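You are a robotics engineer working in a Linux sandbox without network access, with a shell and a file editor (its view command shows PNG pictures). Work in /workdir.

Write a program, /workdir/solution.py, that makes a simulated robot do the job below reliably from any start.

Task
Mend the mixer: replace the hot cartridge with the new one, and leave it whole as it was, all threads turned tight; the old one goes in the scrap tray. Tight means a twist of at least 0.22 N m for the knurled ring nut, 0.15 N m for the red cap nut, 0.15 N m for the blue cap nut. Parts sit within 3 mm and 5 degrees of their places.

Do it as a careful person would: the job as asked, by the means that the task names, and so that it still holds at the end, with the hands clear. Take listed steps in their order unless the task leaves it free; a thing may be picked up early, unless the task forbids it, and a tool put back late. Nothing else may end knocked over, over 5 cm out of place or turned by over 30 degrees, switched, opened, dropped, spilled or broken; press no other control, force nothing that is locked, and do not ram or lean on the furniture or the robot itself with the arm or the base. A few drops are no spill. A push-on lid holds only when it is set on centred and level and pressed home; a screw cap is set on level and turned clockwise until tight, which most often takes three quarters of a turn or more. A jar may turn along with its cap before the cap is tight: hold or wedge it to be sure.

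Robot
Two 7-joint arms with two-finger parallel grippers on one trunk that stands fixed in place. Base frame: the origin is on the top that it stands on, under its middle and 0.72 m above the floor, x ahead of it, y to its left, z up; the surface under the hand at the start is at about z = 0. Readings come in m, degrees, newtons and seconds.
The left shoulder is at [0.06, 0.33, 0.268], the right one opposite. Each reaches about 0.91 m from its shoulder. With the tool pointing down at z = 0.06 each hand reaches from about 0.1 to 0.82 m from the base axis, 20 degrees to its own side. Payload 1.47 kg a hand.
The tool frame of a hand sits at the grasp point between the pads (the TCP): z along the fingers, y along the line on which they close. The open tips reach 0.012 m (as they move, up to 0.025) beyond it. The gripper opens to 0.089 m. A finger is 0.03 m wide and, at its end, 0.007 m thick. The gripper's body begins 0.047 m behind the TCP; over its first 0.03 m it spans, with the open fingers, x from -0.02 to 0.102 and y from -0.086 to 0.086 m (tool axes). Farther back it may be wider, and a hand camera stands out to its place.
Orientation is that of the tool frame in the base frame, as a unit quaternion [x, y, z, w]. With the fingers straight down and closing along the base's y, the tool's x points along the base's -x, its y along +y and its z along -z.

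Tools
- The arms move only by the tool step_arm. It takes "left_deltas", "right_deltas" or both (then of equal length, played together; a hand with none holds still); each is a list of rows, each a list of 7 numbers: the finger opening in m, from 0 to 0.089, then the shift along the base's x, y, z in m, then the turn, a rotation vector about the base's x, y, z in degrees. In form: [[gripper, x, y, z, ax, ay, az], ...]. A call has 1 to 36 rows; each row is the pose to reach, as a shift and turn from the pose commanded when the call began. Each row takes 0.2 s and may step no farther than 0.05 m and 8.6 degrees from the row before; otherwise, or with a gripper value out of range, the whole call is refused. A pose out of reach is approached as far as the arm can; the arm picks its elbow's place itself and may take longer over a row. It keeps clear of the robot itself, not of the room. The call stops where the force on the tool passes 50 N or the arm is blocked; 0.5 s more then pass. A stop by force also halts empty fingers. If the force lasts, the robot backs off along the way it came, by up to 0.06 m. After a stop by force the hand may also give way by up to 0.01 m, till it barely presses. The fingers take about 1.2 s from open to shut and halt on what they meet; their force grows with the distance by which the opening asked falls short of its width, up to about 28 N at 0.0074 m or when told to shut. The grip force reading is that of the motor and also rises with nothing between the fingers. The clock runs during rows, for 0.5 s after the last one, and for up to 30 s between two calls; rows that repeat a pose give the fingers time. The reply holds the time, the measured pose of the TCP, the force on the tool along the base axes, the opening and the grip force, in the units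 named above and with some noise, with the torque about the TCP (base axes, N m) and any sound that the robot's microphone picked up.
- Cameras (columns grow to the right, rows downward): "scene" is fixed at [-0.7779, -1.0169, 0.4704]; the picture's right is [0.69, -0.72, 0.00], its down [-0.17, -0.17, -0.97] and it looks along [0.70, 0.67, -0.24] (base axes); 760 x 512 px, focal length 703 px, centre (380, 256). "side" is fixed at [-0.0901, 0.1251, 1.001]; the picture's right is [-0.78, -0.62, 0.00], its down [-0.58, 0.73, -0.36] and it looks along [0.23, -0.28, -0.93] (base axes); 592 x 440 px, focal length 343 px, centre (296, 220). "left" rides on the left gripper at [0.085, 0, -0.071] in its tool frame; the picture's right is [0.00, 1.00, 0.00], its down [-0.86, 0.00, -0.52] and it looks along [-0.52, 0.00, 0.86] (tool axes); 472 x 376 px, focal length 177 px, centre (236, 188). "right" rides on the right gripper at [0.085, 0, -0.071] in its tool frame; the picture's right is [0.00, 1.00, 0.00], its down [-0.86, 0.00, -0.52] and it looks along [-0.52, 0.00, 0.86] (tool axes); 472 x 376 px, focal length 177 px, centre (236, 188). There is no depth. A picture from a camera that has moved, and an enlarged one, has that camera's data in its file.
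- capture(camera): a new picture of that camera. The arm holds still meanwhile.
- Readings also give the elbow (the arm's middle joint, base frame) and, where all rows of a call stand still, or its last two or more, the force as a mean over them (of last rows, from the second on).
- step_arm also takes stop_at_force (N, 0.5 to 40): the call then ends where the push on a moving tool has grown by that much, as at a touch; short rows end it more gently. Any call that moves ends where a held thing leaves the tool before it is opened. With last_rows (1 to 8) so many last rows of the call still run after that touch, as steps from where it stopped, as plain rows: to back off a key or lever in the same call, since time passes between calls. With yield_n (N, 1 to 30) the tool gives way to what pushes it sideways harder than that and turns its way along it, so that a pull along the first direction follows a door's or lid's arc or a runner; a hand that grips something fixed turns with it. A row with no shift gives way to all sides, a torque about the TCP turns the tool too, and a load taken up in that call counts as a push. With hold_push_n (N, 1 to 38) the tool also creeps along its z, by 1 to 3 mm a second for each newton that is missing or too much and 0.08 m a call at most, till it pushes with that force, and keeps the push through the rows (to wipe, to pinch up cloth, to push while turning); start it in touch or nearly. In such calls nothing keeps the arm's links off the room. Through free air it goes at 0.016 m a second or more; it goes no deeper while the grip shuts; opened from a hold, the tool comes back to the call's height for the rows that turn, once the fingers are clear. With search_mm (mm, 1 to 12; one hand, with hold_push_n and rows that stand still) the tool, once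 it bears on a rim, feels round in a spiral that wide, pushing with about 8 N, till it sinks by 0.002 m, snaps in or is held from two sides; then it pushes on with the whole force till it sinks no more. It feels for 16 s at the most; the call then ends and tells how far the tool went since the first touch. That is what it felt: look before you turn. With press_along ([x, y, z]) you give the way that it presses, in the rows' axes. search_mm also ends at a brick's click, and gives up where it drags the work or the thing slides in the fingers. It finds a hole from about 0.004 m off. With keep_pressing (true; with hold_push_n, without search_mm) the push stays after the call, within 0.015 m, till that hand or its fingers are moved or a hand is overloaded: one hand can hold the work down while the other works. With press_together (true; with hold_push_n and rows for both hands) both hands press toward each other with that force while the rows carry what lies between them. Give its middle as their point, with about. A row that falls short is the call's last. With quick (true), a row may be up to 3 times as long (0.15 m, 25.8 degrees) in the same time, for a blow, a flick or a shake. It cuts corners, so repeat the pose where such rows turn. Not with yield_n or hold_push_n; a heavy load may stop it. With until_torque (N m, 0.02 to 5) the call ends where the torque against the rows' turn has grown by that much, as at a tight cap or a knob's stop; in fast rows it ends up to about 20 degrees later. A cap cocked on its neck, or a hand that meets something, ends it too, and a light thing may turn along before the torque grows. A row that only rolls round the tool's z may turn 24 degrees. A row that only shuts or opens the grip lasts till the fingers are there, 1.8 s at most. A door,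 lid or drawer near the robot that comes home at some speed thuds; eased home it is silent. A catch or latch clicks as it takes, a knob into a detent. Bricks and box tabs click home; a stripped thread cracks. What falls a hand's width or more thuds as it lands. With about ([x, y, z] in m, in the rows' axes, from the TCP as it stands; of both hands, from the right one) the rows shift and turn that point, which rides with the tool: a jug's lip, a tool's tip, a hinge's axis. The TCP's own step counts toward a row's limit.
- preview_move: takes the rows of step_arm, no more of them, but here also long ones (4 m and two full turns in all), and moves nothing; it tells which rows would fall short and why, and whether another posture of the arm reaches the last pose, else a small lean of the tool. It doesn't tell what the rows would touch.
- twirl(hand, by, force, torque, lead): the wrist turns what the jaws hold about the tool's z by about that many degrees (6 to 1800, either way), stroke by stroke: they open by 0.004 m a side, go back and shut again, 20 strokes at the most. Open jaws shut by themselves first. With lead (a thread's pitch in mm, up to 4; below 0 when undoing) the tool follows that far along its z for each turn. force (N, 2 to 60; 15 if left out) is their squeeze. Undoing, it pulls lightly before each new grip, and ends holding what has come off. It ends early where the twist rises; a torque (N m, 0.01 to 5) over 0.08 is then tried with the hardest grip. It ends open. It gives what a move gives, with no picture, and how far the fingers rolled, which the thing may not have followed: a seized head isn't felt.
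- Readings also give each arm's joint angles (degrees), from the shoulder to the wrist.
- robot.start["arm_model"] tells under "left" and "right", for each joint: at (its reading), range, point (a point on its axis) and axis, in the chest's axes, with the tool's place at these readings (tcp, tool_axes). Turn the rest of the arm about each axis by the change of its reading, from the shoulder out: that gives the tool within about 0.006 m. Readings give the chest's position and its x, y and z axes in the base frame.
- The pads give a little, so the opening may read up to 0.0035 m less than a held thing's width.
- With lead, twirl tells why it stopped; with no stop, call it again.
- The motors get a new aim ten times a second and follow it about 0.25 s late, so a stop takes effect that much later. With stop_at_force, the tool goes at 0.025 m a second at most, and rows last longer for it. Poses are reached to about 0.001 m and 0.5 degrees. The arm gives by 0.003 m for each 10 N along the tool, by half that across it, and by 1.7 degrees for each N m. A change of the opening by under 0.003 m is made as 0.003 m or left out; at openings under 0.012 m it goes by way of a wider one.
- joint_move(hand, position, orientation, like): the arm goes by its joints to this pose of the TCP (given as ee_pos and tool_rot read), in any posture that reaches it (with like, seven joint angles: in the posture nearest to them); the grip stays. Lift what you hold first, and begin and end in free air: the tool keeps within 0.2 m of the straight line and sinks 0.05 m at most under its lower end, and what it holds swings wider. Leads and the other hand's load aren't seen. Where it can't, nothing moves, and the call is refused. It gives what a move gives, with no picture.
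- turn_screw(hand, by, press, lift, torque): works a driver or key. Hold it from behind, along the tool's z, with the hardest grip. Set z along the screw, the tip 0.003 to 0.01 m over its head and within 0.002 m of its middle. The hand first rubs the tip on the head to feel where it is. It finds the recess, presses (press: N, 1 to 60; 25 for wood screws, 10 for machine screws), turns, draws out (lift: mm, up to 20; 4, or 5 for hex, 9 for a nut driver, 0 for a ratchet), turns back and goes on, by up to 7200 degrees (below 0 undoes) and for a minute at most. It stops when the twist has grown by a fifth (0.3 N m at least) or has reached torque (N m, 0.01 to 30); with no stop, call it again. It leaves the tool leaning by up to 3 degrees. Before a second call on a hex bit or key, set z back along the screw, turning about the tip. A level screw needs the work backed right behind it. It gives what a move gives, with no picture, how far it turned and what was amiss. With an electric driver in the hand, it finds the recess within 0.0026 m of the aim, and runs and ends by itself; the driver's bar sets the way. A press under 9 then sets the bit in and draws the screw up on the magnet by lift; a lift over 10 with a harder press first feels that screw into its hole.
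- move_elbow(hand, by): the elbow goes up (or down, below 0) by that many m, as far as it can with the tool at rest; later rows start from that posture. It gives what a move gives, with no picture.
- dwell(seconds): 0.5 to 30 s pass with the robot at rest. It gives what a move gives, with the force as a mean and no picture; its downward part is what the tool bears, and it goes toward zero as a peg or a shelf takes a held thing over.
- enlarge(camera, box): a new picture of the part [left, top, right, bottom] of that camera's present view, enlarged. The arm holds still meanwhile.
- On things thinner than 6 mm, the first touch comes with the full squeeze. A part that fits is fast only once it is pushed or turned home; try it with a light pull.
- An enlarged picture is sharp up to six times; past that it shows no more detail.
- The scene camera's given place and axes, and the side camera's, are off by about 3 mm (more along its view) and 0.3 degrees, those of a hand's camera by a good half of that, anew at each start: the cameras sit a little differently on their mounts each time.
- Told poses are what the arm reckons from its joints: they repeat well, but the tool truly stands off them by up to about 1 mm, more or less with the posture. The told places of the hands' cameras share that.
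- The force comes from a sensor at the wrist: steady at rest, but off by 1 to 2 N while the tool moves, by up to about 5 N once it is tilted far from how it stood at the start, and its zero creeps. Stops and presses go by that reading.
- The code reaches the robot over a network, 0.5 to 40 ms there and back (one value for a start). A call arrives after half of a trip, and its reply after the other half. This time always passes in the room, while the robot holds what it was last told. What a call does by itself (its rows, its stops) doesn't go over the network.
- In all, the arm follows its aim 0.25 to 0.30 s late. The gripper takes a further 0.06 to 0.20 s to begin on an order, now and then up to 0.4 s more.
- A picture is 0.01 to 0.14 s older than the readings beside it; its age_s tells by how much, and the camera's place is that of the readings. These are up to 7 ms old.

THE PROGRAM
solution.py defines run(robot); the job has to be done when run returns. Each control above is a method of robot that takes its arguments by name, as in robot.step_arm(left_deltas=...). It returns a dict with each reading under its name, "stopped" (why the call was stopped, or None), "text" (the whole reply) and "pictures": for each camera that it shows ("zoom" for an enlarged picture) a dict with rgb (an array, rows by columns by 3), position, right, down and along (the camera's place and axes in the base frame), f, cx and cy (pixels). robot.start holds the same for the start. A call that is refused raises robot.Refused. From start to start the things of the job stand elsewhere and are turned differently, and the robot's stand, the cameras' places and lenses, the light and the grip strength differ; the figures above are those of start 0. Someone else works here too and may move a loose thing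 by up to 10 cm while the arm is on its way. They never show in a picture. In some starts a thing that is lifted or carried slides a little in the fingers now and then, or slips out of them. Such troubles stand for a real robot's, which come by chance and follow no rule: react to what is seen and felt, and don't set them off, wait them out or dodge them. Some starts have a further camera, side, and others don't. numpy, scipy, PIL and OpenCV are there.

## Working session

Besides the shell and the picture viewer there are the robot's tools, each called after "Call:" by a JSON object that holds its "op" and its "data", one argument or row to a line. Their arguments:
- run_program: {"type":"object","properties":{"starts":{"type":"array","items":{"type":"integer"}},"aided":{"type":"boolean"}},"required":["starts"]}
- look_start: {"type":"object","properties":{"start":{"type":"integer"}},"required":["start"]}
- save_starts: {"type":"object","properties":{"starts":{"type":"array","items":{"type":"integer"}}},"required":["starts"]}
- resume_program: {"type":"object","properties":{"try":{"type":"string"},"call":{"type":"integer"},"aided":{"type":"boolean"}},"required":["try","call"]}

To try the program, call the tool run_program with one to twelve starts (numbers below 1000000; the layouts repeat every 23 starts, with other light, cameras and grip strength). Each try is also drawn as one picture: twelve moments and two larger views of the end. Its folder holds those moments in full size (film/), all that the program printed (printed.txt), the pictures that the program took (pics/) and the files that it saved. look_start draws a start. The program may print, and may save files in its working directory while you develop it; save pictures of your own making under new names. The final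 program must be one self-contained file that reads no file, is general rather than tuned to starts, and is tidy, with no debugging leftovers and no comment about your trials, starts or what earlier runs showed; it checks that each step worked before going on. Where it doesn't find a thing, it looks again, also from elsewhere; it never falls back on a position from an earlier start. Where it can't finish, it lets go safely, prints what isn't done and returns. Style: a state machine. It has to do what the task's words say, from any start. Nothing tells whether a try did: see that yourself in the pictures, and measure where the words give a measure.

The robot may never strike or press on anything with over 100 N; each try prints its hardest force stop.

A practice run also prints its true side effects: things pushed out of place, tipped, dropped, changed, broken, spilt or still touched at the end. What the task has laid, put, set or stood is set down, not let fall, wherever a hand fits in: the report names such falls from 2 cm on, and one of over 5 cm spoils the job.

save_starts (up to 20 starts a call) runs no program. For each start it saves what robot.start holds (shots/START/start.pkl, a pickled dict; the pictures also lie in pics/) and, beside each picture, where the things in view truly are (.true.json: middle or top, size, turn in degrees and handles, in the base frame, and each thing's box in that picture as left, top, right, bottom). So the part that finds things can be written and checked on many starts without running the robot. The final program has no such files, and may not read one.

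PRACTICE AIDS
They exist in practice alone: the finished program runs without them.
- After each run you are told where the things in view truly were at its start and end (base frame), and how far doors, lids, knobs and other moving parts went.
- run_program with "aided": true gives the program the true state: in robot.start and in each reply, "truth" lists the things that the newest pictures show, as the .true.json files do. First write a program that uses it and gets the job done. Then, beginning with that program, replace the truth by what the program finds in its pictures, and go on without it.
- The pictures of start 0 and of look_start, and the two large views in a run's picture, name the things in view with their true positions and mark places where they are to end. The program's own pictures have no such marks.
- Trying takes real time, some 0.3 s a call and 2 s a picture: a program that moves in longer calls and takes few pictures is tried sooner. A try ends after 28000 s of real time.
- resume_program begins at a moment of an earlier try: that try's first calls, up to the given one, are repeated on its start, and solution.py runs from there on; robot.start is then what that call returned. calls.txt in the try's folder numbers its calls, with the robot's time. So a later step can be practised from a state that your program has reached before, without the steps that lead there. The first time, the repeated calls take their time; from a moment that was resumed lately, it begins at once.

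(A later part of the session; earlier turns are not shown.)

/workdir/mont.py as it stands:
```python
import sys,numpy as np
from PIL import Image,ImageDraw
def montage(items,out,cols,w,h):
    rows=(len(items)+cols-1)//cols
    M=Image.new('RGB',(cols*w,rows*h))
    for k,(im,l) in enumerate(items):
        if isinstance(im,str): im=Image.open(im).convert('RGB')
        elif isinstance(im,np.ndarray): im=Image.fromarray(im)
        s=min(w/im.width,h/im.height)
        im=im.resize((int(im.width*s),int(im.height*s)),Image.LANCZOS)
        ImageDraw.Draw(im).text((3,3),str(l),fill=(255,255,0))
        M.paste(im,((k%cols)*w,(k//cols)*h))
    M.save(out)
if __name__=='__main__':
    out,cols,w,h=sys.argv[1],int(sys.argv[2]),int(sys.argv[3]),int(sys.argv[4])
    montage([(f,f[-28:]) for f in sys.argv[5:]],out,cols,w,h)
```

Call:
{"op": "run_program", "data": {
  "starts": [230,231,232,233,234,235,236,237,238,239,240,241]
}}

```text
start 230: the program ran to its end; ended at 847 s after 359 calls; force stops 0; side effects: none; picture: runs/077_start230/film.png
truly, at the start (base frame, m): new cartridge middle [0.063, 0.123, 0.039], turned 151.0 degrees; chrome shroud middle [0.065, -0.075, 0.062], turned -90.0 degrees; tap lever middle [0.043, -0.075, 0.089], turned -90.0 degrees; chrome shroud middle [0.065, -0.225, 0.062], turned -90.0 degrees; tap lever middle [0.043, -0.225, 0.089], turned -90.0 degrees; red cap nut middle [0.065, -0.075, 0.106], turned -90.0 degrees; blue cap nut middle [0.065, -0.225, 0.106], turned -90.0 degrees; scrap top [0.235, -0.45, 0.004], turned -90.0 degrees; leaflet middle [0.388, -0.09, 0.133], turned -96.0 degrees; scrap tray middle [0.235, -0.45, 0.015], turned -90.0 degrees
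truly, at the end (base frame, m): new cartridge middle [0.065, -0.075, 0.069], turned -67.0 degrees; chrome shroud middle [0.065, -0.074, 0.062], turned -139.0 degrees; tap lever middle [0.043, -0.075, 0.089], turned -91.0 degrees; chrome shroud middle [0.065, -0.225, 0.062], turned -90.0 degrees; tap lever middle [0.043, -0.225, 0.089], turned -90.0 degrees; red cap nut middle [0.065, -0.075, 0.106], turned 20.0 degrees; blue cap nut middle [0.065, -0.225, 0.106], turned -90.0 degrees; hot cartridge middle [0.241, -0.451, 0.014], turned -164.0 degrees; scrap top [0.235, -0.45, 0.004], turned -90.0 degrees
The mixer is mended.

start 231: the program ran to its end; ended at 846 s after 371 calls; force stops 0; side effects: none; picture: runs/077_start231/film.png
truly, at the start (base frame, m): new cartridge middle [0.082, -0.02, 0.047], turned 99.0 degrees; chrome shroud middle [0.065, -0.075, 0.062], turned -90.0 degrees; tap lever middle [0.043, -0.075, 0.089], turned -90.0 degrees; chrome shroud middle [0.065, -0.225, 0.062], turned -90.0 degrees; tap lever middle [0.043, -0.225, 0.089], turned -90.0 degrees; red cap nut middle [0.065, -0.075, 0.106], turned -90.0 degrees; blue cap nut middle [0.065, -0.225, 0.106], turned -90.0 degrees; scrap top [0.235, -0.45, 0.004], turned -90.0 degrees; leaflet middle [0.414, -0.081, 0.133], turned -73.0 degrees; scrap tray middle [0.235, -0.45, 0.015], turned -90.0 degrees
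truly, at the end (base frame, m): new cartridge middle [0.065, -0.075, 0.069], turned -34.0 degrees; chrome shroud middle [0.065, -0.076, 0.062], turned -59.0 degrees; tap lever middle [0.043, -0.076, 0.089], turned -91.0 degrees; chrome shroud middle [0.065, -0.225, 0.062], turned -90.0 degrees; tap lever middle [0.043, -0.225, 0.089], turned -90.0 degrees; red cap nut middle [0.065, -0.075, 0.106], turned 4.0 degrees; blue cap nut middle [0.065, -0.225, 0.106], turned -90.0 degrees; hot cartridge middle [0.243, -0.453, 0.014], turned -165.0 degrees; scrap top [0.235, -0.45, 0.004], turned -90.0 degrees
The mixer is mended.

start 232: the program ran to its end; ended at 977 s after 449 calls; force stops 0; side effects: none; picture: runs/077_start232/film.png
truly, at the start (base frame, m): new cartridge middle [0.223, 0.264, 0.039], turned -115.0 degrees; chrome shroud middle [0.065, 0.225, 0.062], turned -90.0 degrees; tap lever middle [0.043, 0.225, 0.089], turned -90.0 degrees; chrome shroud middle [0.065, 0.075, 0.062], turned -90.0 degrees; tap lever middle [0.043, 0.075, 0.089], turned -90.0 degrees; red cap nut middle [0.065, 0.225, 0.106], turned -90.0 degrees; blue cap nut middle [0.065, 0.075, 0.106], turned -90.0 degrees; scrap top [0.235, -0.15, 0.004], turned -90.0 degrees; leaflet middle [0.38, 0.167, 0.133], turned -88.0 degrees; scrap tray middle [0.235, -0.15, 0.015], turned -90.0 degrees
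truly, at the end (base frame, m): new cartridge middle [0.065, 0.225, 0.069], turned -120.0 degrees; chrome shroud middle [0.066, 0.225, 0.062], turned -95.0 degrees; tap lever middle [0.043, 0.225, 0.089], turned -91.0 degrees; chrome shroud middle [0.065, 0.075, 0.062], turned -90.0 degrees; tap lever middle [0.043, 0.075, 0.089], turned -90.0 degrees; red cap nut middle [0.065, 0.225, 0.106], turned 56.0 degrees; blue cap nut middle [0.065, 0.075, 0.106], turned -90.0 degrees; hot cartridge middle [0.242, -0.158, 0.014], turned -150.0 degrees; scrap top [0.235, -0.15, 0.004], turned -90.0 degrees; scrap tray middle [0.235, -0.15, 0.015], turned -90.0 degrees
The mixer is mended.

start 233: the program ran to its end; ended at 957 s after 434 calls; force stops 0; side effects: none; picture: runs/077_start233/film.png
truly, at the start (base frame, m): new cartridge middle [0.245, 0.274, 0.039], turned 83.0 degrees; chrome shroud middle [0.065, 0.225, 0.062], turned -90.0 degrees; tap lever middle [0.043, 0.225, 0.089], turned -90.0 degrees; chrome shroud middle [0.065, 0.075, 0.062], turned -90.0 degrees; tap lever middle [0.043, 0.075, 0.089], turned -90.0 degrees; red cap nut middle [0.065, 0.225, 0.106], turned -90.0 degrees; blue cap nut middle [0.065, 0.075, 0.106], turned -90.0 degrees; scrap top [0.235, -0.15, 0.004], turned -90.0 degrees; leaflet middle [0.391, 0.244, 0.133], turned -92.0 degrees; scrap tray middle [0.235, -0.15, 0.015], turned -90.0 degrees
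truly, at the end (base frame, m): new cartridge middle [0.065, 0.225, 0.069], turned 87.0 degrees; chrome shroud middle [0.066, 0.224, 0.062], turned -110.0 degrees; tap lever middle [0.044, 0.225, 0.089], turned -91.0 degrees; chrome shroud middle [0.065, 0.075, 0.062], turned -90.0 degrees; tap lever middle [0.043, 0.075, 0.089], turned -90.0 degrees; red cap nut middle [0.065, 0.225, 0.106], turned 85.0 degrees; blue cap nut middle [0.065, 0.075, 0.106], turned -90.0 degrees; hot cartridge middle [0.241, -0.153, 0.014], turned -150.0 degrees; scrap top [0.235, -0.15, 0.004], turned -90.0 degrees; scrap tray middle [0.235, -0.15, 0.015], turned -90.0 degrees
The mixer is mended.

start 234: the program ran to its end; ended at 959 s after 449 calls; force stops 0; side effects: none; picture: runs/077_start234/film.png
truly, at the start (base frame, m): new cartridge middle [0.382, 0.403, 0.039], turned -113.0 degrees; chrome shroud middle [0.065, 0.225, 0.062], turned -90.0 degrees; tap lever middle [0.043, 0.225, 0.089], turned -90.0 degrees; chrome shroud middle [0.065, 0.075, 0.062], turned -90.0 degrees; tap lever middle [0.043, 0.075, 0.089], turned -90.0 degrees; red cap nut middle [0.065, 0.225, 0.106], turned -90.0 degrees; blue cap nut middle [0.065, 0.075, 0.106], turned -90.0 degrees; scrap top [0.235, -0.15, 0.004], turned -90.0 degrees; leaflet middle [0.424, 0.103, 0.133], turned -91.0 degrees; scrap tray middle [0.235, -0.15, 0.015], turned -90.0 degrees
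truly, at the end (base frame, m): new cartridge middle [0.065, 0.225, 0.069], turned -37.0 degrees; chrome shroud middle [0.065, 0.226, 0.062], turned -135.0 degrees; tap lever middle [0.043, 0.225, 0.089], turned -91.0 degrees; chrome shroud middle [0.065, 0.075, 0.062], turned -90.0 degrees; tap lever middle [0.043, 0.075, 0.089], turned -90.0 degrees; red cap nut middle [0.065, 0.225, 0.106], turned 72.0 degrees; blue cap nut middle [0.065, 0.075, 0.106], turned -90.0 degrees; hot cartridge middle [0.243, -0.153, 0.014], turned -150.0 degrees; scrap top [0.235, -0.15, 0.004], turned -90.0 degrees; scrap tray middle [0.235, -0.15, 0.015], turned -90.0 degrees
The mixer is mended.

start 235: the program ran to its end; ended at 810 s after 344 calls; force stops 0; side effects: none; picture: runs/077_start235/film.png
truly, at the start (base frame, m): new cartridge middle [0.127, 0.038, 0.039], turned -157.0 degrees; chrome shroud middle [0.065, -0.075, 0.062], turned -90.0 degrees; tap lever middle [0.043, -0.075, 0.089], turned -90.0 degrees; chrome shroud middle [0.065, -0.225, 0.062], turned -90.0 degrees; tap lever middle [0.043, -0.225, 0.089], turned -90.0 degrees; red cap nut middle [0.065, -0.075, 0.106], turned -90.0 degrees; blue cap nut middle [0.065, -0.225, 0.106], turned -90.0 degrees; scrap top [0.235, -0.45, 0.004], turned -90.0 degrees; leaflet middle [0.372, -0.143, 0.133], turned -88.0 degrees; scrap tray middle [0.235, -0.45, 0.015], turned -90.0 degrees
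truly, at the end (base frame, m): new cartridge middle [0.065, -0.075, 0.069], turned -24.0 degrees; chrome shroud middle [0.065, -0.076, 0.062], turned -134.0 degrees; tap lever middle [0.043, -0.075, 0.089], turned -90.0 degrees; chrome shroud middle [0.065, -0.225, 0.062], turned -90.0 degrees; tap lever middle [0.043, -0.225, 0.089], turned -90.0 degrees; red cap nut middle [0.065, -0.075, 0.106], turned 26.0 degrees; blue cap nut middle [0.065, -0.225, 0.106], turned -90.0 degrees; hot cartridge middle [0.237, -0.452, 0.014], turned -165.0 degrees; scrap top [0.235, -0.45, 0.004], turned -90.0 degrees
The mixer is mended.

start 236: the program ran to its end; ended at 1040 s after 478 calls; force stops 0; side effects: none; picture: runs/077_start236/film.png
truly, at the start (base frame, m): new cartridge middle [0.119, 0.111, 0.047], turned 164.0 degrees; chrome shroud middle [0.065, 0.225, 0.062], turned -90.0 degrees; tap lever middle [0.043, 0.225, 0.089], turned -90.0 degrees; chrome shroud middle [0.065, 0.075, 0.062], turned -90.0 degrees; tap lever middle [0.043, 0.075, 0.089], turned -90.0 degrees; red cap nut middle [0.065, 0.225, 0.106], turned -90.0 degrees; blue cap nut middle [0.065, 0.075, 0.106], turned -90.0 degrees; scrap top [0.235, -0.15, 0.004], turned -90.0 degrees; leaflet middle [0.386, 0.257, 0.133], turned -102.0 degrees; scrap tray middle [0.235, -0.15, 0.015], turned -90.0 degrees
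truly, at the end (base frame, m): new cartridge middle [0.065, 0.225, 0.069], turned 64.0 degrees; chrome shroud middle [0.066, 0.226, 0.062], turned 175.0 degrees; tap lever middle [0.043, 0.226, 0.089], turned -90.0 degrees; chrome shroud middle [0.065, 0.075, 0.062], turned -90.0 degrees; tap lever middle [0.043, 0.075, 0.089], turned -90.0 degrees; red cap nut middle [0.065, 0.225, 0.106], turned 58.0 degrees; blue cap nut middle [0.065, 0.075, 0.106], turned -90.0 degrees; hot cartridge middle [0.245, -0.154, 0.014], turned -150.0 degrees; scrap top [0.235, -0.15, 0.004], turned -90.0 degrees; scrap tray middle [0.235, -0.15, 0.015], turned -90.0 degrees
PICK_UP: the lever is not where it was seen
PICK_UP: the lever is not to be seen
The mixer is mended.

start 237: the program ran to its end; ended at 1076 s after 492 calls; force stops 0; side effects: none; picture: runs/077_start237/film.png
truly, at the start (base frame, m): new cartridge middle [0.315, 0.448, 0.039], turned -102.0 degrees; chrome shroud middle [0.065, 0.225, 0.062], turned -90.0 degrees; tap lever middle [0.043, 0.225, 0.089], turned -90.0 degrees; chrome shroud middle [0.065, 0.075, 0.062], turned -90.0 degrees; tap lever middle [0.043, 0.075, 0.089], turned -90.0 degrees; red cap nut middle [0.065, 0.225, 0.106], turned -90.0 degrees; blue cap nut middle [0.065, 0.075, 0.106], turned -90.0 degrees; scrap top [0.235, -0.15, 0.004], turned -90.0 degrees; leaflet middle [0.409, 0.19, 0.133], turned -94.0 degrees; scrap tray middle [0.235, -0.15, 0.015], turned -90.0 degrees
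truly, at the end (base frame, m): new cartridge middle [0.065, 0.225, 0.069], turned -146.0 degrees; chrome shroud middle [0.066, 0.226, 0.062], turned -101.0 degrees; tap lever middle [0.043, 0.224, 0.089], turned -90.0 degrees; chrome shroud middle [0.065, 0.075, 0.062], turned -90.0 degrees; tap lever middle [0.043, 0.075, 0.089], turned -90.0 degrees; red cap nut middle [0.065, 0.225, 0.106], turned 44.0 degrees; blue cap nut middle [0.065, 0.075, 0.106], turned -90.0 degrees; hot cartridge middle [0.238, -0.159, 0.014], turned -150.0 degrees; scrap top [0.235, -0.15, 0.004], turned -90.0 degrees; scrap tray middle [0.235, -0.15, 0.015], turned -90.0 degrees
LIFT_OFF: the ring nut slipped from the fingers
The mixer is mended.

start 238: the program ran to its end; ended at 1028 s after 474 calls; force stops 0; side effects: none; picture: runs/077_start238/film.png
truly, at the start (base frame, m): new cartridge middle [0.268, 0.102, 0.039], turned 133.0 degrees; chrome shroud middle [0.065, 0.225, 0.062], turned -90.0 degrees; tap lever middle [0.043, 0.225, 0.089], turned -90.0 degrees; chrome shroud middle [0.065, 0.075, 0.062], turned -90.0 degrees; tap lever middle [0.043, 0.075, 0.089], turned -90.0 degrees; red cap nut middle [0.065, 0.225, 0.106], turned -90.0 degrees; blue cap nut middle [0.065, 0.075, 0.106], turned -90.0 degrees; scrap top [0.235, -0.15, 0.004], turned -90.0 degrees; leaflet middle [0.407, 0.272, 0.133], turned -93.0 degrees; scrap tray middle [0.235, -0.15, 0.015], turned -90.0 degrees
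truly, at the end (base frame, m): new cartridge middle [0.065, 0.225, 0.069], turned 138.0 degrees; chrome shroud middle [0.066, 0.225, 0.062], turned -104.0 degrees; tap lever middle [0.043, 0.225, 0.089], turned -89.0 degrees; chrome shroud middle [0.065, 0.075, 0.062], turned -90.0 degrees; tap lever middle [0.043, 0.075, 0.089], turned -90.0 degrees; red cap nut middle [0.065, 0.225, 0.106], turned 45.0 degrees; blue cap nut middle [0.065, 0.075, 0.106], turned -90.0 degrees; hot cartridge middle [0.241, -0.156, 0.014], turned -150.0 degrees; scrap top [0.235, -0.15, 0.004], turned -90.0 degrees; scrap tray middle [0.235, -0.15, 0.015], turned -90.0 degrees
PICK_UP: the red cap nut slipped from the fingers
The mixer is mended.

start 239: the program ran to its end; ended at 1128 s after 536 calls; force stops 0; side effects: none; picture: runs/077_start239/film.png
truly, at the start (base frame, m): new cartridge middle [0.178, 0.217, 0.01], turned -10.0 degrees; chrome shroud middle [0.065, 0.225, 0.062], turned -90.0 degrees; tap lever middle [0.043, 0.225, 0.089], turned -90.0 degrees; chrome shroud middle [0.065, 0.075, 0.062], turned -90.0 degrees; tap lever middle [0.043, 0.075, 0.089], turned -90.0 degrees; red cap nut middle [0.065, 0.225, 0.106], turned -90.0 degrees; blue cap nut middle [0.065, 0.075, 0.106], turned -90.0 degrees; scrap top [0.235, -0.15, 0.004], turned -90.0 degrees; leaflet middle [0.411, 0.046, 0.133], turned -90.0 degrees; scrap tray middle [0.235, -0.15, 0.015], turned -90.0 degrees
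truly, at the end (base frame, m): new cartridge middle [0.065, 0.225, 0.069], turned 34.0 degrees; chrome shroud middle [0.066, 0.225, 0.062], turned -96.0 degrees; tap lever middle [0.043, 0.226, 0.089], turned -91.0 degrees; chrome shroud middle [0.065, 0.075, 0.062], turned -90.0 degrees; tap lever middle [0.043, 0.075, 0.089], turned -90.0 degrees; red cap nut middle [0.065, 0.225, 0.106], turned 75.0 degrees; blue cap nut middle [0.065, 0.075, 0.106], turned -90.0 degrees; hot cartridge middle [0.24, -0.151, 0.014], turned -150.0 degrees; scrap top [0.235, -0.15, 0.004], turned -90.0 degrees; scrap tray middle [0.235, -0.15, 0.015], turned -90.0 degrees
PICK_UP: the fingers met something on their way to the new cartridge
SET_DOWN: the ring nut slipped from the fingers
PICK_UP: the lever slipped from the fingers
The mixer is mended.

start 240: the program ran to its end; ended at 987 s after 443 calls; force stops 0; side effects: none; picture: runs/077_start240/film.png
truly, at the start (base frame, m): new cartridge middle [0.197, 0.255, 0.039], turned -117.0 degrees; chrome shroud middle [0.065, 0.225, 0.062], turned -90.0 degrees; tap lever middle [0.043, 0.225, 0.089], turned -90.0 degrees; chrome shroud middle [0.065, 0.075, 0.062], turned -90.0 degrees; tap lever middle [0.043, 0.075, 0.089], turned -90.0 degrees; red cap nut middle [0.065, 0.225, 0.106], turned -90.0 degrees; blue cap nut middle [0.065, 0.075, 0.106], turned -90.0 degrees; scrap top [0.235, -0.15, 0.004], turned -90.0 degrees; scrap tray middle [0.235, -0.15, 0.015], turned -90.0 degrees
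truly, at the end (base frame, m): new cartridge middle [0.065, 0.225, 0.069], turned 137.0 degrees; chrome shroud middle [0.065, 0.226, 0.062], turned -11.0 degrees; tap lever middle [0.044, 0.226, 0.089], turned -91.0 degrees; chrome shroud middle [0.065, 0.075, 0.062], turned -90.0 degrees; tap lever middle [0.043, 0.075, 0.089], turned -90.0 degrees; red cap nut middle [0.065, 0.225, 0.106], turned 29.0 degrees; blue cap nut middle [0.065, 0.075, 0.106], turned -90.0 degrees; hot cartridge middle [0.242, -0.158, 0.014], turned -150.0 degrees; scrap top [0.235, -0.15, 0.004], turned -90.0 degrees; scrap tray middle [0.235, -0.15, 0.015], turned -90.0 degrees
PICK_UP: the shroud is not where it was seen
PICK_UP: the shroud is not to be seen
The mixer is mended.

start 241: the program ran to its end; ended at 1007 s after 455 calls; force stops 0; side effects: none; picture: runs/077_start241/film.png
truly, at the start (base frame, m): new cartridge middle [0.24, 0.289, 0.039], turned 108.0 degrees; chrome shroud middle [0.065, 0.225, 0.062], turned -90.0 degrees; tap lever middle [0.043, 0.225, 0.089], turned -90.0 degrees; chrome shroud middle [0.065, 0.075, 0.062], turned -90.0 degrees; tap lever middle [0.043, 0.075, 0.089], turned -90.0 degrees; red cap nut middle [0.065, 0.225, 0.106], turned -90.0 degrees; blue cap nut middle [0.065, 0.075, 0.106], turned -90.0 degrees; scrap top [0.235, -0.15, 0.004], turned -90.0 degrees; leaflet middle [0.414, 0.142, 0.133], turned -88.0 degrees; scrap tray middle [0.235, -0.15, 0.015], turned -90.0 degrees
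truly, at the end (base frame, m): new cartridge middle [0.065, 0.225, 0.069], turned 95.0 degrees; chrome shroud middle [0.065, 0.226, 0.062], turned -159.0 degrees; tap lever middle [0.043, 0.225, 0.089], turned -91.0 degrees; chrome shroud middle [0.065, 0.075, 0.062], turned -90.0 degrees; tap lever middle [0.043, 0.075, 0.089], turned -90.0 degrees; red cap nut middle [0.065, 0.225, 0.106], turned 35.0 degrees; blue cap nut middle [0.065, 0.075, 0.106], turned -90.0 degrees; hot cartridge middle [0.24, -0.153, 0.014], turned -151.0 degrees; scrap top [0.235, -0.15, 0.004], turned -90.0 degrees; scrap tray middle [0.235, -0.15, 0.015], turned -90.0 degrees
SET_DOWN: the ring nut slipped from the fingers
The mixer is mended.
```

```bash
cd /workdir && cmp solution.py runs/077_start241/solution.py && echo "same file as run 077" && python3 - <<'EOF'
from PIL import Image
import glob
from mont import montage
items=[]
for d in sorted(glob.glob('runs/077_*')):
    items.append((sorted(glob.glob(d+'/pics/*_zoom.png'))[-1],d[-8:]))
montage(items,'/tmp/z.png',4,300,239)
EOF
```

```text
same file as run 077
```

View /tmp/z.png

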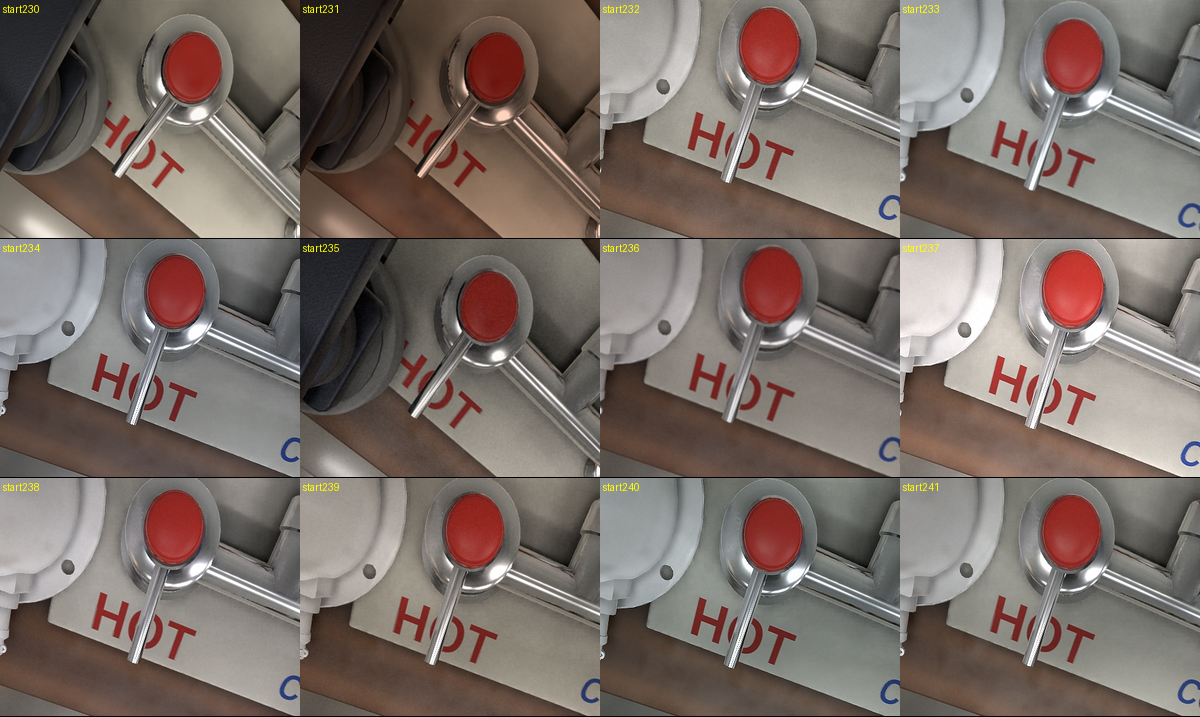

